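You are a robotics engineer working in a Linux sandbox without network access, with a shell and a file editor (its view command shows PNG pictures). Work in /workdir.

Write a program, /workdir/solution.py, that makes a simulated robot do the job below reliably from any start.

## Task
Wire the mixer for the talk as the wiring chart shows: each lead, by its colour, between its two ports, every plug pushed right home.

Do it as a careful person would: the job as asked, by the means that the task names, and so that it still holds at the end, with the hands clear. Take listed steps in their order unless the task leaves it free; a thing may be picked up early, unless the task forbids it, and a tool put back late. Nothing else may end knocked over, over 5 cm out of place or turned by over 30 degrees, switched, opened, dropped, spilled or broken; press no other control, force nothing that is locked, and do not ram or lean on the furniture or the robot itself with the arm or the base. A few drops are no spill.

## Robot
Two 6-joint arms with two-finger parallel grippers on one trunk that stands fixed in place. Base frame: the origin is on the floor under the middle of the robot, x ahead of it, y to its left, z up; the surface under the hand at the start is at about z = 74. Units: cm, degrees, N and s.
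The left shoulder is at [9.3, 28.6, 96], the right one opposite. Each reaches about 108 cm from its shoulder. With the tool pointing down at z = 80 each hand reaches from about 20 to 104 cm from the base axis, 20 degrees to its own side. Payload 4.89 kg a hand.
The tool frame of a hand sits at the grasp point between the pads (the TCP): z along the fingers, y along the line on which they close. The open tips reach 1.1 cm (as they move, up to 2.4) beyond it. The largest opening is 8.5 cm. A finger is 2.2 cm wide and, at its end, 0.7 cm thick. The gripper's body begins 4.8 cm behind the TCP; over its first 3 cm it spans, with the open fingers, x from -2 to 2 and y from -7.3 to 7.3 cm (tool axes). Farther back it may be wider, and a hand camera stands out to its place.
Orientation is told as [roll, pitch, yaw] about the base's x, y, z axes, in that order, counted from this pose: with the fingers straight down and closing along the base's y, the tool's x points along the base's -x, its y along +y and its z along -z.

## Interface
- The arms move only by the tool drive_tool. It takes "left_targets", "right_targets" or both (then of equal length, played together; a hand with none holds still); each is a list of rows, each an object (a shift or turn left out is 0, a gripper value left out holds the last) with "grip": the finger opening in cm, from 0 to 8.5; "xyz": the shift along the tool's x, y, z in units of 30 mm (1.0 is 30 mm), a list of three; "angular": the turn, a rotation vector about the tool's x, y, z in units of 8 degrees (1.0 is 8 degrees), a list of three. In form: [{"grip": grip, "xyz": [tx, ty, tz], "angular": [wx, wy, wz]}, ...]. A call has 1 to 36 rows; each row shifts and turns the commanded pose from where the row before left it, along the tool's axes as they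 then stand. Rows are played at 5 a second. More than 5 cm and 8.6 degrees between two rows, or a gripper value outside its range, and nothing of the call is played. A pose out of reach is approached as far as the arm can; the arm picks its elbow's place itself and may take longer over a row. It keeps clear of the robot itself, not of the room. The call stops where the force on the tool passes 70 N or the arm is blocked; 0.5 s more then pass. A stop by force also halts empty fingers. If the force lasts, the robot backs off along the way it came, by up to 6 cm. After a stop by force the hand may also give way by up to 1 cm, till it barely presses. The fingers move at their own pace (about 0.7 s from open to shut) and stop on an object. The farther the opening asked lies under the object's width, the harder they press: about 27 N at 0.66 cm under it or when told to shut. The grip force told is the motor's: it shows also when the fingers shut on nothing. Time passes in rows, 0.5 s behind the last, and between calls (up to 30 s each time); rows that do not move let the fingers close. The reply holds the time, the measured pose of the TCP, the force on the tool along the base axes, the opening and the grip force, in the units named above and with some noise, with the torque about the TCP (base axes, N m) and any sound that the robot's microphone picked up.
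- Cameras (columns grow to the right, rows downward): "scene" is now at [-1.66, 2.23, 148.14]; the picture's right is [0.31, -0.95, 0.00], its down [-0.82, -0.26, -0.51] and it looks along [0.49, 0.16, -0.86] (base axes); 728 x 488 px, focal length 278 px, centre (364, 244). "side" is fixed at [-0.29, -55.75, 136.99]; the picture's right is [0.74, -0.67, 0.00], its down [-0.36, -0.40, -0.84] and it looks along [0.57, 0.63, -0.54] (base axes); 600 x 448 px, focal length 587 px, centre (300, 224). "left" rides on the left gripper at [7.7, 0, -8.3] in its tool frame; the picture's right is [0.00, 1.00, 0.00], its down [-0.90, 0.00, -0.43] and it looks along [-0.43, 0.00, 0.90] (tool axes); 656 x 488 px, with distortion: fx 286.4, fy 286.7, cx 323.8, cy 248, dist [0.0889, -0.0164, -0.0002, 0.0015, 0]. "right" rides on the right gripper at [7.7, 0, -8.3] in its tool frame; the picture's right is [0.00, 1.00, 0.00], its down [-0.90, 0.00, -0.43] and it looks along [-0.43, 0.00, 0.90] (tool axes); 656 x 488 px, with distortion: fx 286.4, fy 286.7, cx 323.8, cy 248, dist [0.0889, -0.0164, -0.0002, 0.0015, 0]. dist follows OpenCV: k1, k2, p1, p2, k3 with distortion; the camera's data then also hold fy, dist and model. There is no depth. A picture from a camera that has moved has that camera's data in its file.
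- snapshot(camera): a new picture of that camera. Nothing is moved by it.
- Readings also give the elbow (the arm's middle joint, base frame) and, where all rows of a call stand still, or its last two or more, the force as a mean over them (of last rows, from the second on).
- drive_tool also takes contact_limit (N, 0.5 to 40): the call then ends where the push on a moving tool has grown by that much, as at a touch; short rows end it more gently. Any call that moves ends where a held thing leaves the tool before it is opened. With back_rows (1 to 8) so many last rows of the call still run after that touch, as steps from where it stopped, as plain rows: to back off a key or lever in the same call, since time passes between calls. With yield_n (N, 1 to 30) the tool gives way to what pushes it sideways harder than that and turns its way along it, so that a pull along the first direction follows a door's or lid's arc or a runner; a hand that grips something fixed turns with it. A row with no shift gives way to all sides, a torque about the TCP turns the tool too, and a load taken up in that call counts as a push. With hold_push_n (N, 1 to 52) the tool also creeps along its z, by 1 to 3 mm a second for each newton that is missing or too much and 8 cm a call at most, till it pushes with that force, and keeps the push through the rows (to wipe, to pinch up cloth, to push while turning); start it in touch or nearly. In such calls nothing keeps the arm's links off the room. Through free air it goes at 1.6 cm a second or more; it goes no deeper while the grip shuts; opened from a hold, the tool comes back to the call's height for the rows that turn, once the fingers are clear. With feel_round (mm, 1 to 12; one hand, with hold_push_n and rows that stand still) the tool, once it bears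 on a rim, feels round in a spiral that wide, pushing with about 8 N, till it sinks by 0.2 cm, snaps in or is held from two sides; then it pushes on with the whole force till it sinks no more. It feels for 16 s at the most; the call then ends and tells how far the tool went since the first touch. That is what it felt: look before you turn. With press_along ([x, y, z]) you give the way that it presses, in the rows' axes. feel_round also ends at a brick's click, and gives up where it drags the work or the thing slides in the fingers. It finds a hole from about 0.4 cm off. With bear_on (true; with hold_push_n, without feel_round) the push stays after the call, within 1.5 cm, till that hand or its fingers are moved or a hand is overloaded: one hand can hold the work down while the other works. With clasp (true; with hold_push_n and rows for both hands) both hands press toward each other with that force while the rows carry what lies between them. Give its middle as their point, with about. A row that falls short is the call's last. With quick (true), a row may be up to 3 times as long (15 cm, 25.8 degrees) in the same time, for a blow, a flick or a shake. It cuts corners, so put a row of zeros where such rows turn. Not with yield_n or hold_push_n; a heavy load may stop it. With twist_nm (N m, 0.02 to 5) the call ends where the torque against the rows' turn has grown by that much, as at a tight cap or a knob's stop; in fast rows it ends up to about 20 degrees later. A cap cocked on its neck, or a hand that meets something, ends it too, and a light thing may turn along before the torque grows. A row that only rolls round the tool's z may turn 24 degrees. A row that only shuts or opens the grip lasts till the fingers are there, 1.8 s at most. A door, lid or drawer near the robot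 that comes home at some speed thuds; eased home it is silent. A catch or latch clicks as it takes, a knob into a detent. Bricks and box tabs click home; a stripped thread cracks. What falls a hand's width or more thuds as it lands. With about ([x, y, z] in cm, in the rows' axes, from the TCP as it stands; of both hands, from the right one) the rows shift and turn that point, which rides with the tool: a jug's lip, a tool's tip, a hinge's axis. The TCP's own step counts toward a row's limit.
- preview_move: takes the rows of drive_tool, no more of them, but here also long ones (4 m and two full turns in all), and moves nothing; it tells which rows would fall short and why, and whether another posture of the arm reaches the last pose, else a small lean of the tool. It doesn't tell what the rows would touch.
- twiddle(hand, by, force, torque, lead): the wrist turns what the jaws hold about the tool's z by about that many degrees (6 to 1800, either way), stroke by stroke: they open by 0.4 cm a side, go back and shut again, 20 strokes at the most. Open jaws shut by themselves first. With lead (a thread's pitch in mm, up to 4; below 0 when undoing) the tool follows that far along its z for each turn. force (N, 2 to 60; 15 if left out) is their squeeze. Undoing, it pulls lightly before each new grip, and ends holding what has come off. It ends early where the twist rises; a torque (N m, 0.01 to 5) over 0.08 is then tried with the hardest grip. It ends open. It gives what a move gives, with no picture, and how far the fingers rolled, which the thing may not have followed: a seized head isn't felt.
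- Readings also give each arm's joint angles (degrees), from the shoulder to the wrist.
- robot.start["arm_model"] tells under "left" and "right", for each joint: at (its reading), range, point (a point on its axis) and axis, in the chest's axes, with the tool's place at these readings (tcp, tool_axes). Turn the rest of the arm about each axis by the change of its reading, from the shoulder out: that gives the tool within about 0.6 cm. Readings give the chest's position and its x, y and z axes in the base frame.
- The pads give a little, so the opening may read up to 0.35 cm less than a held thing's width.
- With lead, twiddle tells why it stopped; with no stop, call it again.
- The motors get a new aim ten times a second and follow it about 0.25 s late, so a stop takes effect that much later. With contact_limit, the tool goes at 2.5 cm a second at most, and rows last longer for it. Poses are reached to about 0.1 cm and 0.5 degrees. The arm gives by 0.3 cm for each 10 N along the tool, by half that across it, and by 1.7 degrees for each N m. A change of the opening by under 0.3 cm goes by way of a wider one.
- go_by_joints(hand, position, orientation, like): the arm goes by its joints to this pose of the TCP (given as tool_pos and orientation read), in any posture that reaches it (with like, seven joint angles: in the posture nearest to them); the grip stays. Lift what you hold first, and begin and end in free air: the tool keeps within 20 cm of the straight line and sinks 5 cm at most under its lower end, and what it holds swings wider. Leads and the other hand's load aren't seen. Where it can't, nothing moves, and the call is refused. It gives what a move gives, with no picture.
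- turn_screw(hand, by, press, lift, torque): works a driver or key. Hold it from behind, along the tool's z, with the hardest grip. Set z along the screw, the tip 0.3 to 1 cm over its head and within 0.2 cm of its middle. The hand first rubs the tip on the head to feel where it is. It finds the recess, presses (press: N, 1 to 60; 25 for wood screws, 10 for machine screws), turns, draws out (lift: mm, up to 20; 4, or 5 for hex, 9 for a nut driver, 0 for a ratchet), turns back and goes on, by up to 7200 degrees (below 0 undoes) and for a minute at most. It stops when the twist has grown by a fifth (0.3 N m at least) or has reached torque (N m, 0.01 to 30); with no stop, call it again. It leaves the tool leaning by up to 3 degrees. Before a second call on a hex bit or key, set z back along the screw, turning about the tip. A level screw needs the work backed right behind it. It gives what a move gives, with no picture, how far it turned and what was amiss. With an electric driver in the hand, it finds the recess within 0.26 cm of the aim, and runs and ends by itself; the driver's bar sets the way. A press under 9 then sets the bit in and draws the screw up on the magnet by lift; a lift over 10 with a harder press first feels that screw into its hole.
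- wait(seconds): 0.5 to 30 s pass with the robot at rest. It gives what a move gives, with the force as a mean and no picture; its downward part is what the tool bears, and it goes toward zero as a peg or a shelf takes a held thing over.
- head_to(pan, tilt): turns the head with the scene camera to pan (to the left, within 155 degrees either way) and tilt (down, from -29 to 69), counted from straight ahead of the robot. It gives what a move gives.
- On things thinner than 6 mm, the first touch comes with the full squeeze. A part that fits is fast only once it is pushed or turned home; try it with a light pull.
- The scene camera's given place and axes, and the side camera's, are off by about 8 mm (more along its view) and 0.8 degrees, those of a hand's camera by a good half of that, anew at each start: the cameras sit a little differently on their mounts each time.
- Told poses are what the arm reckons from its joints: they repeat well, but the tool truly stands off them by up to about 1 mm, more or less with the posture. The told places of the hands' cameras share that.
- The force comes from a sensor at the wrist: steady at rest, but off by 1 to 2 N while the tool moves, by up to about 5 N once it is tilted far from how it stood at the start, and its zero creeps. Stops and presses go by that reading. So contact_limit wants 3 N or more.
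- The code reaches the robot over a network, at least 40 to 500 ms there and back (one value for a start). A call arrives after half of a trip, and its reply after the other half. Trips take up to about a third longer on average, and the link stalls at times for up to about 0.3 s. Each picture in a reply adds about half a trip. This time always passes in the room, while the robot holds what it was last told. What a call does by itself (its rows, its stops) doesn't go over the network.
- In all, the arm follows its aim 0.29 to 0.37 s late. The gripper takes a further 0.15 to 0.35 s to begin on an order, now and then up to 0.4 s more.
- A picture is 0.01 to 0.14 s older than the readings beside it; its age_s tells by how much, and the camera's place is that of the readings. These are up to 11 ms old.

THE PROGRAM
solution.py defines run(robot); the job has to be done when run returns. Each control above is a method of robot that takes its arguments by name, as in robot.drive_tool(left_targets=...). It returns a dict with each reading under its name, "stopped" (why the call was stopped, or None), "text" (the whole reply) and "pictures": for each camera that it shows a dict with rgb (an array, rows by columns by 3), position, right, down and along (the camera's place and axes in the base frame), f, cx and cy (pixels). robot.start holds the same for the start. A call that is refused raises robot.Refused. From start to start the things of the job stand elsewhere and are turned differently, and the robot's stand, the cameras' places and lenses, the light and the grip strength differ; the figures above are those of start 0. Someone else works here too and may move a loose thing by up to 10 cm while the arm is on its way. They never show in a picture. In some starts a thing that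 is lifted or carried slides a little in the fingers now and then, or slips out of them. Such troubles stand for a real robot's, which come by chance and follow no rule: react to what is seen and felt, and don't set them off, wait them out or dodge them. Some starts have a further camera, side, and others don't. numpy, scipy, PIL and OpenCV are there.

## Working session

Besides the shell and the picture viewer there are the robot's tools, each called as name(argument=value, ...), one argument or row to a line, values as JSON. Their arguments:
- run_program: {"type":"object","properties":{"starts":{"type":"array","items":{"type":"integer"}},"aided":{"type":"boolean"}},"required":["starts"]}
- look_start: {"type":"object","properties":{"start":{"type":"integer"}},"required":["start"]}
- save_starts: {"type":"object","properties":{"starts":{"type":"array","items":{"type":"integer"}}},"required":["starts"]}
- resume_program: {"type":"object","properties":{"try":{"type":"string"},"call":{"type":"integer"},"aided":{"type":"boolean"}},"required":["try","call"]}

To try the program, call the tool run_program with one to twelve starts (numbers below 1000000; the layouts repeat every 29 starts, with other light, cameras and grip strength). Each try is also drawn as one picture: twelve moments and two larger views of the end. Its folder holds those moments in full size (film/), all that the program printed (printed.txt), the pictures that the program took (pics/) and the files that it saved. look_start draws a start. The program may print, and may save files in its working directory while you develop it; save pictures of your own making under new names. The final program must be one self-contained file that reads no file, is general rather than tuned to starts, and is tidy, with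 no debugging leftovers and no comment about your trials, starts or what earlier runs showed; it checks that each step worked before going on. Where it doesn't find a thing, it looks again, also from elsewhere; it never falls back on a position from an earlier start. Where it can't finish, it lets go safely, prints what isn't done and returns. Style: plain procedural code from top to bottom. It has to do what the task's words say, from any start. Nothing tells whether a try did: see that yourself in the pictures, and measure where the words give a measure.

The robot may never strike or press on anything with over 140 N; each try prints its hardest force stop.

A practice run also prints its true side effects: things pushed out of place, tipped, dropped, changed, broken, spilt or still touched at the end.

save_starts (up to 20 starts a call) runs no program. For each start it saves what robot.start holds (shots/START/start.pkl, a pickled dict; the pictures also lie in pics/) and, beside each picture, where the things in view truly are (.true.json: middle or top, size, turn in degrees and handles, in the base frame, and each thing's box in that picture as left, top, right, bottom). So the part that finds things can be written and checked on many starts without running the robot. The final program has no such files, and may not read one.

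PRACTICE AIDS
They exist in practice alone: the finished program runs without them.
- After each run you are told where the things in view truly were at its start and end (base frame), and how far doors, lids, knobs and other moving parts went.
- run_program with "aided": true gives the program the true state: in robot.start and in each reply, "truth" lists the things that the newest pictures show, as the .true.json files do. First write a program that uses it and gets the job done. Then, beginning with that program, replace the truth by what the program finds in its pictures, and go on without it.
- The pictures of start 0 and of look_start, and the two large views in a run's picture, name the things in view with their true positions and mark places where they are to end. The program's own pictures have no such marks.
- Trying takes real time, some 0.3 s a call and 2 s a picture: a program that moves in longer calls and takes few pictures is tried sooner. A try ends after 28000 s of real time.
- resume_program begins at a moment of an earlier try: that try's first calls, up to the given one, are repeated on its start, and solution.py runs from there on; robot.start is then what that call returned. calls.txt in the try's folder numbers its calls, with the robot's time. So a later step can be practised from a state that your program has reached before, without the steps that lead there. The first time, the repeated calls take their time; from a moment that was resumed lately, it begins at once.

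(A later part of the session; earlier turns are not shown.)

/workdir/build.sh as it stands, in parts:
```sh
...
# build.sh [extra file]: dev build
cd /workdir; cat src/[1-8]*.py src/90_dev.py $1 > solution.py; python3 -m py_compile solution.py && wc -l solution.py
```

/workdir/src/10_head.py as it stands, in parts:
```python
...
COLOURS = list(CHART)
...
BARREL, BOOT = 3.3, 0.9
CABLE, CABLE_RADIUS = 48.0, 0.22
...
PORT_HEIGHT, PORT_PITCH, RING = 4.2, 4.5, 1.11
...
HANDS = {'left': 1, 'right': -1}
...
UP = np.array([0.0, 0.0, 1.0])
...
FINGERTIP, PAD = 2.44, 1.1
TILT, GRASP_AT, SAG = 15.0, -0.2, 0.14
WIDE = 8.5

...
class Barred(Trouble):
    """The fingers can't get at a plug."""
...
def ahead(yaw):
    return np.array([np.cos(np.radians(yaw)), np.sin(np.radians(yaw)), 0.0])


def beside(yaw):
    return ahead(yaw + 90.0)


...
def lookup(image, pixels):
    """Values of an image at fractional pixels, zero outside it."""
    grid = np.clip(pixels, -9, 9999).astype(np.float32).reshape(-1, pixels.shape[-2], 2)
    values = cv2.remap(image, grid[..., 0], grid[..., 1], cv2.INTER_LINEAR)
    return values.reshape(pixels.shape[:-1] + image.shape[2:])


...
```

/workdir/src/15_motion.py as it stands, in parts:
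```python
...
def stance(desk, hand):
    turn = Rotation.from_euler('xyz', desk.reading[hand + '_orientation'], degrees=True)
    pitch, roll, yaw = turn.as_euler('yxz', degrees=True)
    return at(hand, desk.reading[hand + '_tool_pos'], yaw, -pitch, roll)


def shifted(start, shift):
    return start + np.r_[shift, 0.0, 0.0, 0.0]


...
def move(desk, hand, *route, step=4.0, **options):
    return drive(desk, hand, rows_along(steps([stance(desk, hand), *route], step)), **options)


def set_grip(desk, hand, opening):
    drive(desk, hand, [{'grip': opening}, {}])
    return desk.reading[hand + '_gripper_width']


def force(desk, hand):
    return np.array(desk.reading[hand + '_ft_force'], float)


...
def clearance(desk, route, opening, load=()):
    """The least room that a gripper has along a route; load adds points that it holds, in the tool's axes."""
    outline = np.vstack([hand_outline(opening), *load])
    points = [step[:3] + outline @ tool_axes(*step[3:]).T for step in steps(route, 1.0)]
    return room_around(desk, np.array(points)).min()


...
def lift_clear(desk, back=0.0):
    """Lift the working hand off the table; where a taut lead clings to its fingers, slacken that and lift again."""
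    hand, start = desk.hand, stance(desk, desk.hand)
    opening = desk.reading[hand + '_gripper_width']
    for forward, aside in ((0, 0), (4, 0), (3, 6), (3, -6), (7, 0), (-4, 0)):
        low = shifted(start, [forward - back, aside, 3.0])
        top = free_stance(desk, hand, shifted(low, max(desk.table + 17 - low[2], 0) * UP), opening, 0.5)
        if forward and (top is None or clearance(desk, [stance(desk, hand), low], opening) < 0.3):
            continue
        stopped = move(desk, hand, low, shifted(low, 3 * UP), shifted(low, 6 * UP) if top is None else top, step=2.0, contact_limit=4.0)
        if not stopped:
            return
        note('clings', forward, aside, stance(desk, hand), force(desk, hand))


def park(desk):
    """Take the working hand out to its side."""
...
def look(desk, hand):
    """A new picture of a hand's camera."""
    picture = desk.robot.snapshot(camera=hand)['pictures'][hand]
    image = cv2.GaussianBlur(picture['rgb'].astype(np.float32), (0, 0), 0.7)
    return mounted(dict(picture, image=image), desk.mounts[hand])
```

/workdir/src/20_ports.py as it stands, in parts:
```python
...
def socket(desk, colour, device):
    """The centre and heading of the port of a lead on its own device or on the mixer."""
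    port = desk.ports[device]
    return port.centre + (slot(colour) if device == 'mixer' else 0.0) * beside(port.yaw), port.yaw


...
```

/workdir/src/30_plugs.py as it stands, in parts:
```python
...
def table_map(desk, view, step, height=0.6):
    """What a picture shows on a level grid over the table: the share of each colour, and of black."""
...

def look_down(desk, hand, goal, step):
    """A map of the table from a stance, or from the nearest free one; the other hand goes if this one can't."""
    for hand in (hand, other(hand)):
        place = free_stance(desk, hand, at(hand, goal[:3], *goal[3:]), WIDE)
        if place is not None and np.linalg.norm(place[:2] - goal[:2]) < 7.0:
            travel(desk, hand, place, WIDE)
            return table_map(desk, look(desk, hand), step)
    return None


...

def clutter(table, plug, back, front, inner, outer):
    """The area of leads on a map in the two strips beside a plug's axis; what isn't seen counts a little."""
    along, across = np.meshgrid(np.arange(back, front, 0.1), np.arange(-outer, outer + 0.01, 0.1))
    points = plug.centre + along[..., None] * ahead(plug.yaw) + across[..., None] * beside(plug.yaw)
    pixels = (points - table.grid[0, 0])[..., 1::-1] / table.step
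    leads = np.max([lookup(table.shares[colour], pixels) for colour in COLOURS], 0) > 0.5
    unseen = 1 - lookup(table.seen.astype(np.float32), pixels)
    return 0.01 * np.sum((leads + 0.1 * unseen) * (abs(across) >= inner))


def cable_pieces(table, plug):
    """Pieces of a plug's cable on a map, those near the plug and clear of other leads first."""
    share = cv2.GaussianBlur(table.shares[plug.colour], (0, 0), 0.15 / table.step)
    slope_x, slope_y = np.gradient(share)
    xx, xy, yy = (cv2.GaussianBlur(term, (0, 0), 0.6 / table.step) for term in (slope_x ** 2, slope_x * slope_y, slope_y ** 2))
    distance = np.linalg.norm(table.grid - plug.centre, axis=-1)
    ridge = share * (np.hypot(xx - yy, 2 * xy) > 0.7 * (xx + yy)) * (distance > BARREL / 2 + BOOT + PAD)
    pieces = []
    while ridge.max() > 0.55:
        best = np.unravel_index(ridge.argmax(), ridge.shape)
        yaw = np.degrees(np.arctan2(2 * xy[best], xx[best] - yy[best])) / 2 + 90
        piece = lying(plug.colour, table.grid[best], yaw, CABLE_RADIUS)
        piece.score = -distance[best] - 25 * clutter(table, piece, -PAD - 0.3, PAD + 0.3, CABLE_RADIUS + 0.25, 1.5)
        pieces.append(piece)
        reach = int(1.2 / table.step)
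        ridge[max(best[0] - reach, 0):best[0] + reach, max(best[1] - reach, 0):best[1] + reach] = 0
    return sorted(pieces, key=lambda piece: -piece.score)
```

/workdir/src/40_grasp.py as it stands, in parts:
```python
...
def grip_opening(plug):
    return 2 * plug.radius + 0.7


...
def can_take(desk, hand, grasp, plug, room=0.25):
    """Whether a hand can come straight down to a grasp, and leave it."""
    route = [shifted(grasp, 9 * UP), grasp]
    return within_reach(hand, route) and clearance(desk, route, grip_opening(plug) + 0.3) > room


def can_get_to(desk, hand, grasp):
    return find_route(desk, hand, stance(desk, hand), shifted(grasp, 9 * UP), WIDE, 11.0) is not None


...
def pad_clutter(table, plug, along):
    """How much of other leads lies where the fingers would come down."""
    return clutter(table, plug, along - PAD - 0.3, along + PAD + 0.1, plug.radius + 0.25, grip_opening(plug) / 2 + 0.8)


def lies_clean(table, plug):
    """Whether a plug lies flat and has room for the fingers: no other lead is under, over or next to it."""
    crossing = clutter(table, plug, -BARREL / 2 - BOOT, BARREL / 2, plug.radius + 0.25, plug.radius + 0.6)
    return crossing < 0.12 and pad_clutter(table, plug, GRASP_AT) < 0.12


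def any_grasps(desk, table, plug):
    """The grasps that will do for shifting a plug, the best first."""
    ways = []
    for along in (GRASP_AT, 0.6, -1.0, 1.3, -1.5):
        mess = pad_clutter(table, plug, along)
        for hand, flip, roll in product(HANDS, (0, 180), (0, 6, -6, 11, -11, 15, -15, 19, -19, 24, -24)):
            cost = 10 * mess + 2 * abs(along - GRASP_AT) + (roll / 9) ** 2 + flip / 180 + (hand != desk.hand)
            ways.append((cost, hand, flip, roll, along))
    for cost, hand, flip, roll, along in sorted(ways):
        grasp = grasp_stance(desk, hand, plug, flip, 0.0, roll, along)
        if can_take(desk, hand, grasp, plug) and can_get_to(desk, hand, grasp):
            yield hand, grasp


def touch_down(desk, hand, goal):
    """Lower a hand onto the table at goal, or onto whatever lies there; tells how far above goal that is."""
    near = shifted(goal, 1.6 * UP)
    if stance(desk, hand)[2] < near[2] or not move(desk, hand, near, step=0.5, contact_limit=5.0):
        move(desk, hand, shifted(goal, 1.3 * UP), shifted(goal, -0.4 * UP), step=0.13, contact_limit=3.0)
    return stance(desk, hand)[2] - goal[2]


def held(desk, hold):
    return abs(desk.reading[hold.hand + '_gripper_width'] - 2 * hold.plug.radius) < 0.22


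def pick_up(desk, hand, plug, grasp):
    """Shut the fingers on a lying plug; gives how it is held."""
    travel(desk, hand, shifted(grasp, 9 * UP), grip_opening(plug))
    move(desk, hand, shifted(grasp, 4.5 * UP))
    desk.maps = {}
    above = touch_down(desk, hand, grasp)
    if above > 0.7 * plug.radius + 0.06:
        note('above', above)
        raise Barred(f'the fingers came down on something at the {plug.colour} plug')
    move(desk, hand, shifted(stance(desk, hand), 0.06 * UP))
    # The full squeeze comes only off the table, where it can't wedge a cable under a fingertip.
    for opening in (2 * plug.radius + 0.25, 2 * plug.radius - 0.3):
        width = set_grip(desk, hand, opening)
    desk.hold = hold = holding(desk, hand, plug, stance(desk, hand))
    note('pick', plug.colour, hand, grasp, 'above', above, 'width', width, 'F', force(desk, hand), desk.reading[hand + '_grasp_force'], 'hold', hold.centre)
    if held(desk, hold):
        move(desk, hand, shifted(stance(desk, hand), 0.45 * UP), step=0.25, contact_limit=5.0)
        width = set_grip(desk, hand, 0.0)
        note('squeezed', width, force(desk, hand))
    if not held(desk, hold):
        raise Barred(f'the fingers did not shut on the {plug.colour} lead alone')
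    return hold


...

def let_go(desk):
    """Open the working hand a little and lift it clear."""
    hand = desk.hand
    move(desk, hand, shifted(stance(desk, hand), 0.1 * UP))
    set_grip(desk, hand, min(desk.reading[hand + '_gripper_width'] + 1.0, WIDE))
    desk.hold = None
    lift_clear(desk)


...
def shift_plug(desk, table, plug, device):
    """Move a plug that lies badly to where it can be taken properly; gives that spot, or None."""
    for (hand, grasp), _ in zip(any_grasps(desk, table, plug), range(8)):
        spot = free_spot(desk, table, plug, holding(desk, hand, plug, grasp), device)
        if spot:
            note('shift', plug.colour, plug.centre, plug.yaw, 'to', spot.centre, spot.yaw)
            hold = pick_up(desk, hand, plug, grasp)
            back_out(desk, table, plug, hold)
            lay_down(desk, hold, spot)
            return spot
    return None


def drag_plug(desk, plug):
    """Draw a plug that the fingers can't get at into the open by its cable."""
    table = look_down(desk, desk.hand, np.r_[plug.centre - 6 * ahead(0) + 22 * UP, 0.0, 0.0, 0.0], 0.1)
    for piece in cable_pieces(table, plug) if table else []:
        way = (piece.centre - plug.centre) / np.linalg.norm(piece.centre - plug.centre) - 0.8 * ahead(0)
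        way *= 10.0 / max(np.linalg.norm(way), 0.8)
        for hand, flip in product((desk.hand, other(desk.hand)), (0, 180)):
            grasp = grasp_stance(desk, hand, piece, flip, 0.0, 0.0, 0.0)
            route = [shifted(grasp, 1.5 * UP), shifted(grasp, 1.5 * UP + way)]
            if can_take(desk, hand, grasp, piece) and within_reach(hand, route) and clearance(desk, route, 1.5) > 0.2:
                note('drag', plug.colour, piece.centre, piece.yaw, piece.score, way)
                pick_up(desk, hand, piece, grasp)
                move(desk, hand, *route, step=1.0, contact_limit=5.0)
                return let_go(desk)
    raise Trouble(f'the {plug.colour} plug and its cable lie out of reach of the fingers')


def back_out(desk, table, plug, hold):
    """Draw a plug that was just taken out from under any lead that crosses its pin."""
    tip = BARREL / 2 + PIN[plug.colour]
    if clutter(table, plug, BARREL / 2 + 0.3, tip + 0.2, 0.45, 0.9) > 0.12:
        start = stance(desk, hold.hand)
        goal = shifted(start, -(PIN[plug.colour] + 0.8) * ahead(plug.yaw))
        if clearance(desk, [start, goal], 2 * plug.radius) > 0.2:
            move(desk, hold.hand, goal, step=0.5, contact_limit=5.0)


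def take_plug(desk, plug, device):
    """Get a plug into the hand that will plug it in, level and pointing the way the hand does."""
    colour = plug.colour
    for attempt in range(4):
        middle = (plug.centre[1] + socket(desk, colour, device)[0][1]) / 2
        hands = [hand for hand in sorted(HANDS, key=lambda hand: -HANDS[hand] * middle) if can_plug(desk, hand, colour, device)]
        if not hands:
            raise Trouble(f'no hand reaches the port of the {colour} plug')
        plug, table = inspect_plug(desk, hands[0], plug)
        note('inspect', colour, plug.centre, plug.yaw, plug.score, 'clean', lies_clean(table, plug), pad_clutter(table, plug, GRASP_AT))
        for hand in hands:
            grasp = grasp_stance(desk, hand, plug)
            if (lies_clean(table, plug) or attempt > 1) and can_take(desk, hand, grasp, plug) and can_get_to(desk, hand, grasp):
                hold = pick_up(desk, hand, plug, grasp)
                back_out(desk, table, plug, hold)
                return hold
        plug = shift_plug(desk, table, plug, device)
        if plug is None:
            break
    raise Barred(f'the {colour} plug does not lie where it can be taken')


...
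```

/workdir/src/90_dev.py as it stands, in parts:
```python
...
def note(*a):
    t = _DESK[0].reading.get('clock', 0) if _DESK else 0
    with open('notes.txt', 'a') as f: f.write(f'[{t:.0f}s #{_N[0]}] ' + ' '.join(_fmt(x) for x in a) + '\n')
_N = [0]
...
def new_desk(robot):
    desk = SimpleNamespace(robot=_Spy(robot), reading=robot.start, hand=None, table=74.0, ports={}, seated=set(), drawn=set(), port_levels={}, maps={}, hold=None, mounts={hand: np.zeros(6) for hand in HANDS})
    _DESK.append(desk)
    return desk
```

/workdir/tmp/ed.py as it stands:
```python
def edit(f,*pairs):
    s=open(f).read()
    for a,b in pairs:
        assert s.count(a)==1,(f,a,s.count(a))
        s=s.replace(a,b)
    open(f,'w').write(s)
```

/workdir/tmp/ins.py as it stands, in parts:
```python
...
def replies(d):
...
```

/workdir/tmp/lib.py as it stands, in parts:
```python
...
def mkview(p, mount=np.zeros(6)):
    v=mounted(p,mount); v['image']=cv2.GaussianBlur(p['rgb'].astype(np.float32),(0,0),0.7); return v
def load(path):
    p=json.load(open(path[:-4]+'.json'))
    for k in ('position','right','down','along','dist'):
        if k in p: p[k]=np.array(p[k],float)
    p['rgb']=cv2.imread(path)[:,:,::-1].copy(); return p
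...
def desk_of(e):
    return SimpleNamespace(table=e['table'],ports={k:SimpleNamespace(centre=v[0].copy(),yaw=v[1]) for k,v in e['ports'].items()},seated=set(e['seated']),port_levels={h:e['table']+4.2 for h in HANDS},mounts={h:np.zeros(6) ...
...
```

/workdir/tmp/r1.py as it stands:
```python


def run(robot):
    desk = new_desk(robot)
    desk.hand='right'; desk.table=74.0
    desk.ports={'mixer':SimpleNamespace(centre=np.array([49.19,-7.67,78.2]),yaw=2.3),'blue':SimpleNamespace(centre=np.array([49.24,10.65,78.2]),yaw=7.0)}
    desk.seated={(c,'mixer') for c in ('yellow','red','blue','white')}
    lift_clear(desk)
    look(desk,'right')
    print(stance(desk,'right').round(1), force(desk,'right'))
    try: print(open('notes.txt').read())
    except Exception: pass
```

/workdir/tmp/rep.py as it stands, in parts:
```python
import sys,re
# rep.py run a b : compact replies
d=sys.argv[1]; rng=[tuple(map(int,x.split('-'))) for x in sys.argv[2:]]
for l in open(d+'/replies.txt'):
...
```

```bash
cd /workdir; cat > tmp/nt.sh <<'EOF'
#!/bin/bash
# nt.sh RUN from to : condensed notes
awk -v a=${2:-0} -v b=${3:-99999} '{n=$2; gsub(/[#\]]/,"",n); if (n+0>=a && n+0<=b) print}' runs/$1/notes.txt | grep -v " inhand \| squeezed \| port " | sed -E 's/([0-9]\.[0-9]{2})[0-9]+/\1/g; s/(home|missed|stuck) -.* ([-0-9.]+:[-0-9]+\([^ ]*( [-0-9.]+ SNAP [-0-9]+)?) turned.*/\1 .. \2/; s/stopped in row.*tool got//' | cut -c1-230
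EOF
chmod +x tmp/nt.sh; tmp/nt.sh 017_start95 0 330; grep -n "stopped in\|passed" runs/017_start95/replies.txt | grep -v "as much as was asked" | cut -c1-60
```

```text
[61s #27] calibrate right [0.29, -0.08, -0.84] [-0.08, 0.01, 0.31] z 78.36 n {'mixer': 38, 'yellow': 1, 'red': 4, 'blue': 6, 'green': 7, 'white': 4} res 0.07 0.35
[88s #44] calibrate left [0.49, -0.16, 0.52] [-0.18, 0.06, -0.04] z 78.27 n {'mixer': 41, 'yellow': 4, 'red': 5, 'blue': 7, 'green': 6, 'white': 2} res 0.11 0.33
[88s #44] {'mixer': ([59.66, 3.04], -1.8), 'yellow': ([53.39, 42.37], 24.0), 'red': ([61.06, 32.98], 0.0), 'blue': ([60.14, 20.46], 12.5), 'green': ([59.94, -15.75], -6.0), 'white': ([59.76, -31.21], -2.0)}
[97s #48] search yellow [([50.7, -20.2], -92, 1.1), ([50.6, 32.2], 90, 1.05)]
[97s #48] search red [([37.4, -15.9], -88, 1.16), ([35.2, 36.6], 93, 1.0)]
[97s #48] search blue [([55.5, 28.8], 92, 1.15), ([56.2, -23.8], -88, 1.11)]
[97s #48] search blue [([55.5, 28.8], 92, 1.15), ([56.2, -23.8], -88, 1.11)]
[103s #50] inspect blue [55.51, 28.9, 74.67] 91.5 1.16 clean True 0.0
[103s #50] shift blue [55.51, 28.9, 74.67] 91.5 to [46.43, 31.66, 74.67] 91.5
[119s #57] pick blue left [55.31, 28.69, 76.68, 91.5, 0.0, -6.0] above -0.12 width 1.44 F [0.4, 0.9, 0.2] 13.1 hold [-0.19, 0.0, 1.87]
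[144s #67] inspect blue [46.56, 31.89, 74.67] 93.0 1.17 clean True 0.0
[159s #74] pick blue left [46.59, 31.17, 76.71, 93.0, 15.0, 0.0] above -0.11 width 1.4 F [-0.6, -0.7, -0.3] 13.7 hold [-0.16, -0.0, 2.01]
[203s #105] blue blue (0.0, 0.0) home .. 0.01:9(1,7) 0.14 SNAP 13
[220s #114] search yellow [([50.7, -20.3], -90, 1.09), ([50.7, 32.2], 88, 1.08)]
[224s #116] inspect yellow [50.73, 32.27, 74.67] 88.5 1.09 clean True 0.0
[238s #123] pick yellow left [50.71, 31.51, 76.71, 88.5, 15.0, 0.0] above -0.09 width 1.12 F [-0.4, 0.2, 0.0] 16.9 hold [-0.25, 0.0, 2.24]
[271s #143] yellow yellow (0.0, 0.0) home .. -0.18:9(-0,5) -0.08 SNAP 14
[287s #152] search red [([37.4, -16.0], -87, 1.18), ([35.2, 36.5], 93, 1.01)]
[291s #154] inspect red [35.21, 36.56, 74.67] 93.0 1.14 clean True 0.0
[305s #161] pick red left [35.25, 35.84, 76.71, 93.0, 15.0, 0.0] above -0.08 width 1.4 F [0.3, -0.2, 0.0] 15.2 hold [-0.23, 0.0, 2.02]
[347s #188] red red (0.0, 0.0) home .. -0.30:9(-1,5) -0.10 SNAP 9
[359s #195] search yellow [([50.1, -4.1], -80, 1.05)]
[364s #197] inspect yellow [50.15, -4.01, 74.67] -79.5 1.0 clean False 1.34
[364s #197] shift yellow [50.15, -4.01, 74.67] -79.5 to [45.45, -3.36, 74.67] -79.5
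[378s #204] pick yellow left [49.87, -2.54, 76.51, -79.5, 0.0, 0.0] above 0.27 width 0.64 F [-1.6, 3.0, -0.2] 0.5 hold [-1.58, 0.0, 2.19]
[378s #204] TROUBLE yellow mixer the fingers did not shut on the yellow lead alone
[382s #207] clings 0 0 [49.75, -2.61, 78.17, -79.39, -0.4, -0.8] [-1.9, 2.5, -0.6]
[384s #208] clings 4 0 [52.46, -2.49, 79.21, -79.4, -0.4, -0.5] [-1.5, 3.0, 0.0]
[420s #223] search yellow [([70.1, 27.2], -168, 0.86), ([43.0, 23.5], -82, 0.8)]
[426s #225] drag yellow [52.99, 15.55, 74.67] 178.16 -20.72 [-9.45, -3.27, 0.0]
[440s #232] pick yellow left [52.99, 15.55, 76.51, -1.84, 0.0, 0.0] above -0.08 width 0.0 F [-0.6, 0.4, 0.3] 30.0 hold [0.02, -0.0, 2.22]
[440s #232] TROUBLE yellow mixer the fingers did not shut on the yellow lead alone
[475s #249] search yellow [([62.1, 27.4], 48, 1.17), ([42.3, 22.0], 126, 0.77)]
[480s #251] inspect yellow [62.0, 27.28, 74.67] 40.5 1.22 clean True 0.07
[480s #251] TROUBLE yellow mixer the yellow plug does not lie where it can be taken
[515s #265] search yellow [([62.1, 27.3], 46, 1.19), ([42.3, 22.0], 128, 0.76)]
[520s #267] drag yellow [52.85, 15.86, 74.67] 24.69 -14.71 [-8.79, -4.76, 0.0]
[535s #274] pick yellow left [52.85, 15.86, 76.51, 24.69, 0.0, 0.0] above -0.06 width 0.0 F [0.5, 0.3, 0.4] 28.8 hold [-0.02, 0.0, 2.19]
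[535s #274] TROUBLE yellow mixer the fingers did not shut on the yellow lead alone
[570s #291] search yellow [([61.4, 27.2], 54, 1.14), ([42.5, 21.7], 118, 0.72), ([42.8, 23.9], 94, 0.72)]
[576s #293] inspect yellow [61.18, 27.18, 74.67] 48.0 1.13 clean True 0.03
[576s #293] TROUBLE yellow mixer the yellow plug does not lie where it can be taken
[610s #307] search yellow [([61.4, 27.2], 56, 1.15), ([42.4, 21.8], 128, 0.79)]
[616s #309] drag yellow [53.06, 15.84, 74.67] 21.14 -14.1 [-8.65, -5.01, 0.0]
[630s #316] pick yellow left [53.06, 15.84, 76.51, 21.15, 0.0, 0.0] above -0.06 width 0.0 F [-0.3, 0.4, 1.9] 30.1 hold [-0.02, 0.0, 2.2]
[630s #316] TROUBLE yellow mixer the fingers did not shut on the yellow lead alone
[645s #323] search red [([37.9, -6.2], -94, 1.19)]
[649s #325] inspect red [37.77, -6.52, 74.67] -96.0 1.15 clean True 0.0
165:#204 drive_tool {'left_targets': 2} clock: 377.7 | left_
```

```bash
cd /workdir && tmp/nt.sh 017_start97 330 700
```

```text
[562s #332] blue mixer (0.0, 0.0) home .. -0.07:9(-0,6) 0.11 SNAP 10
[576s #340] search green [([34.5, 18.0], 132, 1.18), ([42.8, -32.6], -81, 1.13)]
[580s #342] search white [([44.2, 21.6], 84, 1.2), ([39.1, -31.2], -92, 1.17)]
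[580s #342] search green [([34.5, 18.0], 132, 1.18), ([42.8, -32.6], -81, 1.13)]
[584s #344] inspect green [42.88, -32.68, 74.56] -81.0 1.14 clean True 0.0
[598s #351] pick green right [42.76, -31.97, 76.6, -81.0, 15.0, 0.0] above -0.0 width 1.41 F [-0.8, -0.8, 0.5] 7.9 hold [-0.17, 0.0, 2.13]
[619s #354] drawn out [38.95, -64.32, 91.98, -89.7, 14.7, 0.0] None [38.79, -64.26, 92.01, -89.62, 14.9, 0.29]
[664s #382] green green (0.0, 0.0) home .. 0.04:9(-1,6) 0.12 SNAP 12
[679s #391] search white [([43.9, 19.4], 94, 1.16), ([39.1, -32.6], -102, 0.96)]
[683s #393] inspect white [39.15, -32.68, 74.56] -102.0 1.04 clean False 0.61
[683s #393] shift white [39.15, -32.68, 74.56] -102.0 to [36.21, -32.06, 74.56] -102.0
[696s #400] pick white right [39.19, -32.48, 76.4, -102.0, 0.0, 0.0] above 0.22 width 1.12 F [0.1, 0.2, -0.4] 10.1 hold [-0.21, -0.0, 2.12]
[716s #410] inspect white [36.32, -32.07, 74.56] -106.5 0.99 clean True 0.0
[730s #417] pick white right [36.54, -31.34, 76.6, -106.5, 15.0, 0.0] above 0.02 width 1.12 F [-0.5, -1.1, 0.6] 10.1 hold [-0.16, 0.0, 2.3]
[751s #420] drawn out [34.95, -64.3, 92.15, -89.97, 14.6, 0.1] None [34.87, -64.33, 92.27, -90.33, 14.9, -0.1]
[788s #443] white white (0.0, 0.0) home .. 0.12:9(-1,7) 0.22 SNAP 11
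[800s #450] search white [([43.4, -16.9], 81, 1.12)]
[803s #452] inspect white [43.5, -16.89, 74.56] 81.0 1.03 clean False 0.17
[803s #452] shift white [43.5, -16.89, 74.56] 81.0 to [46.46, -17.36, 74.56] 81.0
[811s #456] above 0.99
[811s #456] TROUBLE white mixer the fingers came down on something at the white plug
[822s #461] search white [([43.3, -17.0], 74, 1.1)]
[824s #463] drag white [42.1, -21.38, 74.56] 64.86 -16.05 [-7.4, -6.72, 0.0]
[833s #467] above 0.42
[833s #467] TROUBLE white mixer the fingers came down on something at the white plug
[844s #472] search white [([43.3, -16.9], 66, 1.12)]
[848s #474] inspect white [43.32, -16.83, 74.56] 66.0 1.21 clean True 0.0
[860s #481] pick white right [43.01, -17.52, 76.6, 66.0, 15.0, 0.0] above -0.0 width 1.12 F [0.8, 1.6, -0.6] 10.1 hold [-0.11, 0.0, 2.31]
[895s #506] white mixer (0.0, 0.0) home .. 0.03:10(1,6) 0.14 SNAP 13
[911s #515] search green [([41.7, -14.2], 78, 0.98)]
[915s #517] inspect green [41.76, -14.19, 74.56] 78.0 1.02 clean False 0.63
[915s #517] shift green [41.76, -14.19, 74.56] 78.0 to [37.35, -13.25, 74.56] 78.0
[929s #524] pick green right [41.44, -15.65, 76.4, 78.0, 0.0, 0.0] above 0.38 width 1.41 F [-0.2, -0.1, -0.3] 9.9 hold [-1.44, -0.0, 2.18]
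[934s #527] stopped  [40.25, -15.32, 79.99, 78.1, -0.1, 0.0] [1.1, 0.1, -0.4]
[934s #527] TROUBLE green mixer the green lead is caught
[952s #535] search green [([41.5, -14.2], 76, 1.11)]
[954s #537] drag green [44.72, -36.49, 74.56] 45.27 -22.5 [-5.52, -8.34, 0.0]
[968s #544] pick green right [44.72, -36.49, 76.4, 45.27, 0.0, 0.0] above 0.03 width 0.0 F [0.3, -0.6, -0.2] 21.9 hold [0.0, 0.0, 2.29]
[968s #544] TROUBLE green mixer the fingers did not shut on the green lead alone
[979s #549] search green [([41.6, -14.1], 74, 1.07)]
[982s #551] inspect green [41.55, -14.03, 74.56] 75.0 1.04 clean False 0.52
[982s #551] shift green [41.55, -14.03, 74.56] 75.0 to [37.2, -12.87, 74.56] 75.0
[996s #558] pick green right [41.88, -12.78, 76.4, 75.0, 0.0, 0.0] above 0.01 width 1.36 F [0.1, -0.3, 0.0] 5.8 hold [1.35, 0.0, 1.82]
[1017s #568] inspect green [37.74, -13.24, 74.56] 99.0 1.17 clean True 0.0
[1031s #575] pick green right [37.85, -13.95, 76.6, 99.0, 15.0, 0.0] above -0.0 width 1.41 F [0.2, 0.7, -0.7] 7.9 hold [-0.13, 0.0, 2.16]
[1069s #603] green mixer (0.0, 0.0) home .. -0.07:9(0,6) 0.04 SNAP 10
```

```bash
cd /workdir && python3 tmp/rep.py runs/017_start95 199-210 | sed 's/left joints allow a turn about the tool.s z of: \[[^]]*\]//' | cut -c1-400; python3 tmp/show.py runs/017_start95 3 0.65 - 195 197 211 213 225 251
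```

```text
#199  {left: 2}  368.5 [49.84, -2.56, 81.05] [0.1, -0.1, -79.4] [-0.2, -0.8, 0.3] 1.76 [33.1, 31.9, 0.0, 101.4, 133.4, 90.0, -46.3] 
#200  {left: 6, contact_limit: 5.0}  370.5 [49.87, -2.55, 78.09] [0.1, -0.1, -79.4] [0.5, -0.3, 0.6] 1.76 [33.1, 34.8, 0.0, 102.1, 137.0, 90.0, -46.4] 
#201  {left: 17, contact_limit: 3.0}  374.2 [49.92, -2.56, 76.78] [-0.4, -0.1, -79.9] [-0.7, 0.3, 1.6] 1.76 [32.9, 36.2, 0.0, 102.1, 138.1, 89.7, -47.0]  / stopped in row 15 (left hand): the force on the tool changed by as much as was asked; the commanded pose now lies on the row's line, as far along as the tool got
#202  {left: 1}  375.2 [49.92, -2.56, 76.79] [-0.4, 0.0, -79.9] [-0.5, 0.3, 0.5] 1.76 [32.9, 36.2, 0.0, 102.1, 138.0, 89.7, -47.0] 
#203  {left: 2}  376.6 [49.92, -2.56, 76.8] [-0.4, 0.0, -79.9] [-0.2, 0.2, 0.4] 1.4 [32.9, 36.2, 0.0, 102.1, 138.0, 89.7, -47.0] 
#204  {left: 2}  377.7 [49.79, -2.49, 76.83] [-0.8, 0.5, -79.5] [-1.6, 3.0, -0.2] 0.64 [33.0, 36.2, 0.0, 101.8, 137.1, 89.8, -46.5]  / stops so far: 1, the hardest at 70 N / stopped in row 2 (left hand): the force on the tool passed its limit at 70 N (the readings are from after the stop); the commanded pose is now the measured one
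#205  {left: 1}  378.8 [49.84, -2.62, 76.91] [-0.6, 0.3, -79.5] [-0.5, 1.9, -2.1] 0.64 [33.1, 36.1, 0.0, 101.7, 137.2, 89.8, -46.5]  / stops so far: 1, the hardest at 70 N
#206  {left: 2}  380.6 [49.84, -2.57, 76.89] [-0.7, 0.3, -79.4] [-1.3, 1.4, -0.9] 1.64 [33.0, 36.1, 0.0, 101.8, 137.2, 89.7, -46.5]  / stops so far: 1, the hardest at 70 N
#207  {left: 9, contact_limit: 4.0}  382.3 [49.75, -2.61, 78.17] [-0.8, 0.4, -79.4] [-1.9, 2.5, -0.6] 1.68 [33.1, 34.9, 0.0, 101.4, 135.4, 89.7, -46.3]  / stops so far: 1, the hardest at 70 N / stopped in row 2 (left hand): the force on the tool changed by as much as was asked; the commanded pose now lies on the row's line, as far along as the tool got
#208  {left: 10, contact_limit: 4.0}  384.5 [52.46, -2.49, 79.21] [-0.5, 0.4, -79.4] [-1.5, 3.0, 0.0] 1.68 [31.7, 35.6, 0.0, 97.9, 132.9, 90.0, -47.7]  / stops so far: 1, the hardest at 70 N / stopped in row 3 (left hand): the force on the tool changed by as much as was asked; the commanded pose now lies on the row's line, as far along as the tool got
#209  {left: 10, contact_limit: 4.0}  392.2 [52.85, 3.53, 91.02] [-0.6, -0.3, -79.4] [-0.4, 1.2, -1.5] 1.64 [26.4, 21.6, 0.0, 99.5, 120.7, 89.4, -53.0]  / stops so far: 1, the hardest at 70 N
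#210  {left: 12}  395.6 [45.91, 25.09, 102.08] [-0.1, 0.2, -0.6] [0.5, -0.4, 0.0] 8.48 [4.9, -8.2, 0.0, 115.6, 107.2, 89.9, 4.3]  / heard: thud / stops so far: 1, the hardest at 70 N
```

View /workdir/tmp/a.png

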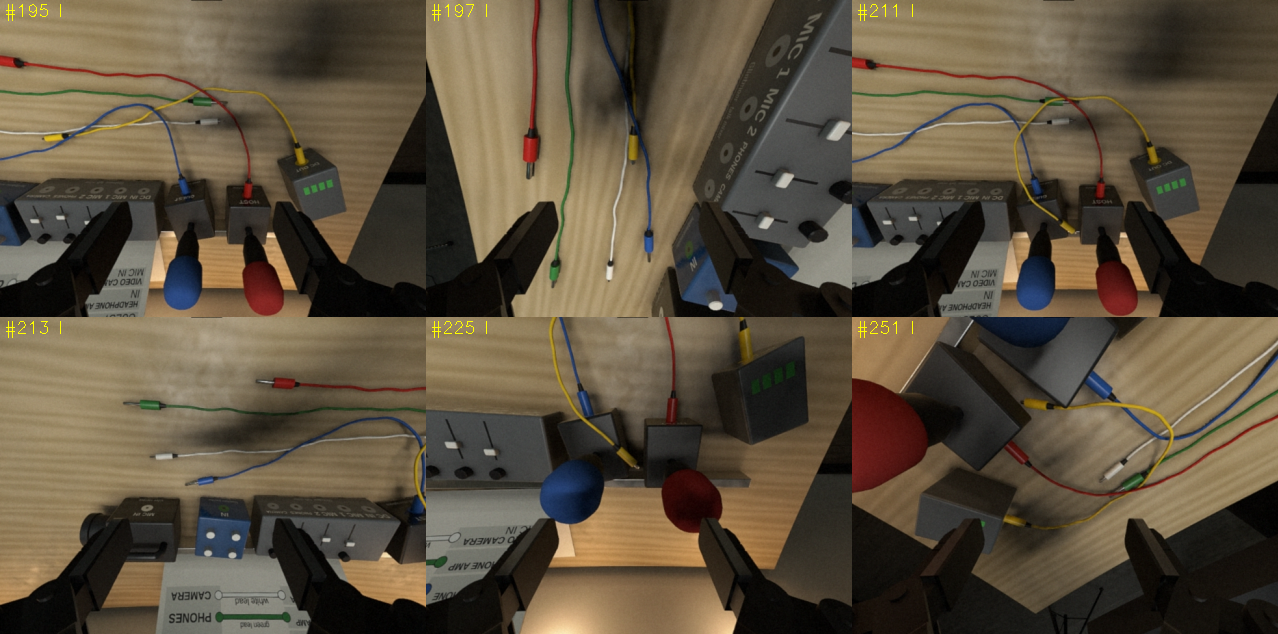

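```bash
cd /workdir && cat > tmp/e1.py <<'EOF'
exec(open('tmp/ed.py').read())
edit('src/30_plugs.py',
('''def clutter(table, plug, back, front, inner, outer):
    """The area of leads on a map in the two strips beside a plug's axis; what isn't seen counts a little."""
    along, across = np.meshgrid(np.arange(back, front, 0.1), np.arange(-outer, outer + 0.01, 0.1))
    points = plug.centre + along[..., None] * ahead(plug.yaw) + across[..., None] * beside(plug.yaw)
    pixels = (points - table.grid[0, 0])[..., 1::-1] / table.step
    leads = np.max([lookup(table.shares[colour], pixels) for colour in COLOURS], 0) > 0.5
    unseen = 1 - lookup(table.seen.astype(np.float32), pixels)
    return 0.01 * np.sum((leads + 0.1 * unseen) * (abs(across) >= inner))


def cable_pieces(table, plug):
    """Pieces of a plug's cable on a map, those near the plug and clear of other leads first."""
    share = cv2.GaussianBlur(table.shares[plug.colour], (0, 0), 0.15 / table.step)
''','''def on_map(table, layer, points):
    return lookup(layer.astype(np.float32), (points - table.grid[0, 0])[..., 1::-1] / table.step)


def clutter(table, plug, back, front, inner, outer):
    """The area of leads on a map in the two strips beside a plug's axis; what isn't seen counts a little."""
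    along, across = np.meshgrid(np.arange(back, front, 0.1), np.arange(-outer, outer + 0.01, 0.1))
    points = plug.centre + along[..., None] * ahead(plug.yaw) + across[..., None] * beside(plug.yaw)
    leads = np.max([on_map(table, table.shares[colour], points) for colour in COLOURS], 0) > 0.5
    inner = np.where(abs(along) < BARREL / 2 + 0.3, inner, min(inner, 0.55))
    return 0.01 * np.sum((leads + 0.1 * (1 - on_map(table, table.seen, points))) * (abs(across) >= inner))


def cable_pieces(table, second, plug):
    """Pieces of a plug's cable where two maps agree that it lies on the table, those near the plug and clear of other leads first."""
    share = cv2.GaussianBlur(table.shares[plug.colour], (0, 0), 0.15 / table.step)
'''),
('''(distance > BARREL / 2 + BOOT + PAD)
''','''(distance > BARREL / 2 + BOOT + PAD)
    ridge *= on_map(second, second.shares[plug.colour], table.grid) > 0.4
'''),
('''def look_down(desk, hand, goal, step):''','''def look_down(desk, hand, goal, step, height=0.6):'''),
('''            return table_map(desk, look(desk, hand), step)
    return None''','''            return table_map(desk, look(desk, hand), step, height)
    return None'''))
edit('src/10_head.py',
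('''TILT, GRASP_AT, SAG = 15.0, -0.2, 0.14''','''TILT, GRASP_AT, SAG = 15.0, -0.2, 0.14
SKIM, CLEAN = 2 * CABLE_RADIUS, 0.12'''))
edit('src/40_grasp.py',
('''    return crossing < 0.12 and pad_clutter(table, plug, GRASP_AT) < 0.12
''','''    return crossing < CLEAN and pad_clutter(table, plug, GRASP_AT) < CLEAN
'''),
('''            cost = 10 * mess + 2 * abs(along - GRASP_AT) + (roll / 9) ** 2 + flip / 180 + (hand != desk.hand)
            ways.append((cost, hand, flip, roll, along))
    for cost, hand, flip, roll, along in sorted(ways):''','''            rise = (SKIM if mess > CLEAN else 0.0) + (grip_opening(plug) / 2 + 0.7) * abs(np.sin(np.radians(roll)))
            cost = 4 * min(mess, 0.5) + 2 * mess + 2 * abs(along - GRASP_AT) + (roll / 9) ** 2 + flip / 180 + (hand != desk.hand)
            if rise < plug.radius - 0.1:
                ways.append((cost, hand, flip, roll, along, mess))
    for cost, hand, flip, roll, along, mess in sorted(ways):'''),
('(0, 6, -6, 11, -11, 15, -15, 19, -19, 24, -24)','(0, 5, -5, 10, -10, 15, -15, 19, -19)'),
('''            yield hand, grasp
''','''            yield hand, grasp, mess > CLEAN
'''),
('''def pick_up(desk, hand, plug, grasp):
    """Shut the fingers on a lying plug; gives how it is held."""''','''def pick_up(desk, hand, plug, grasp, crowded=False):
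    """Shut the fingers lightly on a lying plug and lift it a little; gives how it is held."""'''),
('''    above = touch_down(desk, hand, grasp)
    if above > 0.7 * plug.radius + 0.06:
        note('above', above)
        raise Barred(f'the fingers came down on something at the {plug.colour} plug')
    move(desk, hand, shifted(stance(desk, hand), 0.06 * UP))
    # The full squeeze comes only off the table, where it can't wedge a cable under a fingertip.
    for opening''','''    above = touch_down(desk, hand, grasp) - desk.touch[hand]
    if abs(above) < 0.15 and abs(grasp[5]) < 1.0:
        desk.touch[hand] += above / 2
    # Among other leads the fingertips pass just over their cables, which would wedge under them.
    gap = max(above + 0.06, SKIM if crowded or above > 0.15 else -1.0)
    if gap > plug.radius - 0.04:
        note('above', above)
        raise Barred(f'the fingers came down on something at the {plug.colour} plug')
    move(desk, hand, shifted(stance(desk, hand), (gap - above) * UP))
    for opening'''),
("""'above', above, 'width'""","""'above', above, 'gap', gap, 'width'"""),
('''        width = set_grip(desk, hand, 0.0)
        note('squeezed', width, force(desk, hand))
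''',''),
('''    for (hand, grasp), _ in zip(any_grasps''','''    for (hand, grasp, crowded), _ in zip(any_grasps'''),
('''            hold = pick_up(desk, hand, plug, grasp)
            back_out(desk, table, plug, hold)
            lay_down''','''            hold = pick_up(desk, hand, plug, grasp, crowded)
            back_out(desk, table, plug, hold)
            lay_down'''),
('''    table = look_down(desk, desk.hand, np.r_[plug.centre - 6 * ahead(0) + 22 * UP, 0.0, 0.0, 0.0], 0.1)
    for piece in cable_pieces(table, plug) if table else []:''','''    second, table = (look_down(desk, desk.hand, np.r_[plug.centre + [forward, aside, 23.0], 0.0, 0.0, 0.0], 0.1, CABLE_RADIUS)
                     for forward, aside in ((-9.0, 5.0), (1.0, -2.0)))
    for piece in cable_pieces(table, second, plug) if table and second else []:'''),
('''            if (lies_clean(table, plug) or attempt > 1) and can_take(desk, hand, grasp, plug) and can_get_to(desk, hand, grasp):
                hold = pick_up(desk, hand, plug, grasp)
                back_out(desk, table, plug, hold)
                return hold''','''            clean = lies_clean(table, plug) or attempt > 1 and pad_clutter(table, plug, GRASP_AT) < CLEAN
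            if clean and can_take(desk, hand, grasp, plug) and can_get_to(desk, hand, grasp):
                hold = pick_up(desk, hand, plug, grasp)
                set_grip(desk, hand, 0.0)
                back_out(desk, table, plug, hold)
                return hold'''),
('''def let_go(desk):
    """Open the working hand a little and lift it clear."""''','''def let_go(desk):
    """Open the working hand and lift it clear."""'''),
('''    set_grip(desk, hand, min(desk.reading[hand + '_gripper_width'] + 1.0, WIDE))
''','''    set_grip(desk, hand, min(max(desk.reading[hand + '_gripper_width'] + 1.0, 2.2), WIDE))
'''),
('''BARREL / 2 + 0.3, tip + 0.2, 0.45, 0.9) > 0.12''','''BARREL / 2 + 0.3, tip + 0.2, 0.45, 0.9) > CLEAN'''))
edit('src/15_motion.py',
('''        note('clings', forward, aside, stance(desk, hand), force(desk, hand))
''','''        note('clings', forward, aside, stance(desk, hand), force(desk, hand))
        if opening < 5.0 and clearance(desk, [stance(desk, hand)], 5.0) > 0.5:
            opening = set_grip(desk, hand, 5.1)
'''))
edit('src/90_dev.py',("drawn=set(), ","drawn=set(), touch={hand: -0.03 for hand in HANDS}, "))
EOF
python3 tmp/e1.py; cat > tmp/resume.py <<'EOF'
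# resume.py RUN callno : writes tmp/r1.py that rebuilds the desk from the last picture logged at or before that call
import sys,pickle,numpy as np
L=pickle.load(open(f'runs/{sys.argv[1]}/log.pkl','rb')); n=int(sys.argv[2])
e=[e for e in L if e['n']<=n][-1]
mounts={h:[x['mount'] for x in L if x['cam']==h and x['mount'] is not None][-1].tolist() for h in ('left','right')}
import re
notes=open(f'runs/{sys.argv[1]}/notes.txt').read()
lev={h:float(z) for h,z in re.findall(r'calibrate (\w+) .* z ([\d.]+) n',notes)}
drawn=set(c for c,d in e['seated'] if c in('green','white'))
body=sys.argv[3] if len(sys.argv)>3 else 'job(desk)'
open('tmp/r1.py','w').write(f'''

def run(robot):
    desk = new_desk(robot)
    _N[0] = {n}
    desk.hand, desk.table, desk.seated, desk.drawn, desk.port_levels = {e['cam']!r}, {float(e['table'])}, {e['seated']!r}, {drawn!r}, {lev!r}
    desk.ports = {{k: SimpleNamespace(centre=np.array(c), yaw=y) for k, (c, y) in { {k:(v[0].tolist(),float(v[1])) for k,v in e['ports'].items()} !r}.items()}}
    desk.mounts = {{k: np.array(v) for k, v in {mounts!r}.items()}}
    {body}
    print('seated', len(desk.seated))
''')
print(e['n'],e['cam'],e['seated'])
EOF
python3 tmp/resume.py 017_start95 195 "connect(desk, 'yellow', 'mixer')"; ./build.sh tmp/r1.py
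```

```text
195 left {('red', 'red'), ('yellow', 'yellow'), ('blue', 'blue')}
1276 solution.py
```

resume_program(
  try="017_start95",
  call=195,
  aided=true,
)

```text
start 95: the program ran to its end; ended at 461 s after 52 calls; force stops 0; side effects: none; picture: runs/018_start95/film.png
truly, at the start (base frame, cm): yellow lead middle [50.8, 6.0, 74.3]; yellow plug middle [50.6, 32.3, 74.6], turned 176.0 degrees; yellow plug middle [50.7, -20.4, 74.6], turned 8.0 degrees; red lead middle [36.3, 10.2, 74.3]; red plug middle [35.1, 37.6, 74.7], turned -144.0 degrees; red plug middle [37.4, -17.2, 74.7], turned -70.0 degrees; blue lead middle [55.9, 2.5, 74.3]; blue plug middle [55.5, 29.9, 74.7], turned -158.0 degrees; blue plug middle [56.2, -24.9, 74.7], turned -4.0 degrees; green lead middle [42.0, -2.4, 74.3]; green plug middle [43.1, 25.0, 74.7], turned -172.0 degrees; green plug middle [40.8, -29.8, 74.7], turned -174.0 degrees; white lead middle [48.5, -1.1, 74.3]; white plug middle [46.7, 25.4, 74.6], turned -173.0 degrees; white plug middle [50.2, -27.7, 74.6], turned -170.0 degrees; headphone amplifier middle [64.9, -16.3, 78.5], turned -96.0 degrees
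truly, at the end (base frame, cm): yellow lead middle [43.5, 23.7, 75.8]; yellow plug middle [51.9, 41.6, 78.3], turned 90.0 degrees; yellow plug middle [58.3, 12.1, 78.3], turned 116.0 degrees; red lead middle [42.8, 18.2, 75.3]; red plug middle [60.4, 33.0, 78.3], turned 130.0 degrees; red plug middle [37.6, -7.5, 74.7], turned 173.0 degrees; blue lead middle [49.2, 4.2, 75.1]; blue plug middle [59.5, 20.4, 78.3], turned 116.0 degrees; blue plug middle [55.6, -20.4, 74.7], turned -168.0 degrees; green lead middle [42.0, -2.4, 74.3]; green plug middle [43.1, 25.0, 74.7], turned 178.0 degrees; green plug middle [40.8, -29.8, 74.7], turned -176.0 degrees; white lead middle [48.4, -1.2, 74.3]; white plug middle [46.7, 25.4, 74.6], turned 168.0 degrees; white plug middle [50.2, -27.7, 74.6], turned 166.0 degrees; guest microphone middle [65.0, 21.6, 84.6], turned -78.0 degrees
seated 4
```

```bash
cd /workdir && tmp/nt.sh 018_start95
```

```text
[360s #197] search yellow [([50.1, -4.1], -80, 1.04)]
[365s #199] inspect yellow [50.13, -4.03, 74.67] -79.5 1.01 clean False 1.24
[365s #199] shift yellow [50.13, -4.03, 74.67] -79.5 to [45.43, -3.38, 74.67] -79.5
[380s #206] pick yellow left [50.1, -3.83, 76.51, -79.5, 0.0, 0.0] above 0.34 gap 0.44 width 1.12 F [-0.1, 0.5, -0.9] 17.3 hold [-0.23, -0.0, 2.31]
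[401s #215] inspect yellow [45.46, -3.31, 74.67] -78.0 1.23 clean True 0.0
[416s #222] pick yellow left [45.3, -2.56, 76.71, -78.0, 15.0, 0.0] above -0.05 gap 0.01 width 1.12 F [-0.7, 1.3, 0.6] 17.7 hold [-0.17, -0.0, 2.23]
[452s #243] yellow mixer (0.0, 0.0) home .. -0.23:8(1,5) -0.11 SNAP 12
```

```bash
cd /workdir && python3 - <<'EOF'
import glob,re,numpy as np
for d in sorted(glob.glob('runs/013*')+glob.glob('runs/017*')):
    t=open(d+'/notes.txt').read()
    ch=np.array([eval(x) for x in re.findall(r'change (\[.*\])',t)])
    mv=np.array([eval(x) for x in re.findall(r'moved (\[.*\])',t)])
    r=open(d+'/replies.txt').read()
    res=re.findall(r'\) (home|missed|stuck) ',t)
    print(d[5:],'inhand max',abs(ch).max(0).round(2),'port',abs(mv).max(0).round(2),'left',r.count('left the tool'),'thud',r.count('thud'),{k:res.count(k) for k in set(res)},'clings',t.count('clings'))
EOF
grep -h "missed\|stuck" runs/017*/notes.txt | cut -c1-260
```

```text
013_start90 inhand max [0.08 0.08 0.1  2.41] port [0.54 0.63 0.11] left 0 thud 0 {'home': 10, 'missed': 10, 'stuck': 1} clings 0
013_start91 inhand max [0.16 0.15 0.15 4.5 ] port [0.08 0.07 0.09] left 0 thud 0 {'home': 9, 'missed': 4} clings 0
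013_start92 inhand max [0.14 0.09 0.16 1.39] port [0.09 0.09 0.09] left 0 thud 0 {'home': 8} clings 0
013_start93 inhand max [0.15 0.06 0.12 2.09] port [0.17 0.29 0.1 ] left 0 thud 0 {'home': 10} clings 0
017_start119 inhand max [0.08 0.09 0.1  3.11] port [0.12 0.13 0.12] left 0 thud 0 {'home': 10} clings 0
017_start120 inhand max [0.22 0.18 0.28 4.06] port [0.06 0.14 0.22] left 1 thud 0 {'home': 10, 'missed': 1} clings 0
017_start121 inhand max [0.15 0.11 0.09 2.72] port [0.07 0.04 0.13] left 0 thud 0 {'home': 10} clings 0
017_start95 inhand max [0.13 0.07 0.12 5.07] port [0.13 0.08 0.09] left 0 thud 1 {'home': 9} clings 2
017_start96 inhand max [0.16 0.08 0.18 6.97] port [0.12 0.06 0.14] left 0 thud 0 {'home': 10} clings 0
017_start97 inhand max [0.17 0.05 0.12 2.78] port [0.15 0.05 0.09] left 0 thud 0 {'home': 10} clings 0
[776s #422] green green (0.0, 0.0) missed -3.48:-0(0,0)[0.05,-0.04] -3.28:2(0,-0)[-0.10,-0.05] -3.11:2(0,-0)[-0.05,-0.02] -2.91:1(0,-0)[-0.06,0.07] -2.79:1(0,0)[0.03,-0.04] -2.65:4(1,3)[-18] -2.45:2(1,3)[-14] -2.14:2(-1,3)[-19] -1.96:4(-0,0)[-26] -1.84:10(-1,4
```

```bash
cd /workdir && cat > tmp/t14.py <<'EOF'
exec(open('tmp/lib.py').read())
def barrel_seen(desk, table, colour, device):
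    centre, yaw = socket(desk, colour, device)
    along, across = np.meshgrid(np.arange(-4.6, 1.2, 0.1), np.arange(-1.6, 1.6, 0.1))
    points = centre + along[..., None] * ahead(yaw) + across[..., None] * beside(yaw)
    return cv2.blur(on_map(table, table.shares[colour], points), (24, 9), borderType=cv2.BORDER_CONSTANT).max(), on_map(table, table.seen, points).mean()
for d in ('runs/017_start96','runs/017_start97','runs/017_start120','runs/017_start119'):
    L=pickle.load(open(d+'/log.pkl','rb'))
    F=sorted([f for f in glob.glob(d+'/pics/*.png') if '/000_' not in f],key=lambda f:int(f.split('/')[-1].split('_')[0]))[-len(L):]
    pos,neg={},{}
    for e,f in list(zip(L,F))[22:]:
        if abs(e['reading'][e['cam']+'_tool_pos'][2]-102)>1 or abs(e['reading'][e['cam']+'_orientation'][2])>5: continue
        p=dict(e['pic']); p['rgb']=cv2.imread(f)[:,:,::-1].copy(); view=mkview(p,e['mount'])
        desk=desk_of(e); bare=SimpleNamespace(table=desk.table,ports={},seated=set())
        table=table_map(bare,view,0.12,PORT_HEIGHT)
        for c in COLOURS:
            for dev in (c,'mixer'):
                if abs(socket(desk,c,dev)[0][1]-view['eye'][1])>14: continue
                s,seen=barrel_seen(desk,table,c,dev)
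                if seen>0.95: (pos if (c,dev) in desk.seated else neg).setdefault(c[0]+dev[0],[]).append(round(float(s),2))
    print(d,'pos',{k:(min(v),len(v)) for k,v in pos.items()},'neg',{k:(max(v),len(v)) for k,v in neg.items()})
EOF
python3 tmp/t14.py
```

```text
runs/017_start96 pos {'rr': (1.0, 4)} neg {'rr': (0.36, 2)}
runs/017_start97 pos {'bb': (1.0, 7), 'rr': (1.0, 5), 'gg': (1.0, 7), 'ww': (1.0, 6)} neg {'ym': (0.0, 2), 'rr': (0.3, 2), 'gg': (0.17, 5), 'ww': (0.45, 6), 'wm': (0.32, 1)}
runs/017_start120 pos {'ym': (1.0, 2), 'bb': (1.0, 1)} neg {}
runs/017_start119 pos {'rr': (1.0, 5)} neg {'rr': (0.44, 2)}
```

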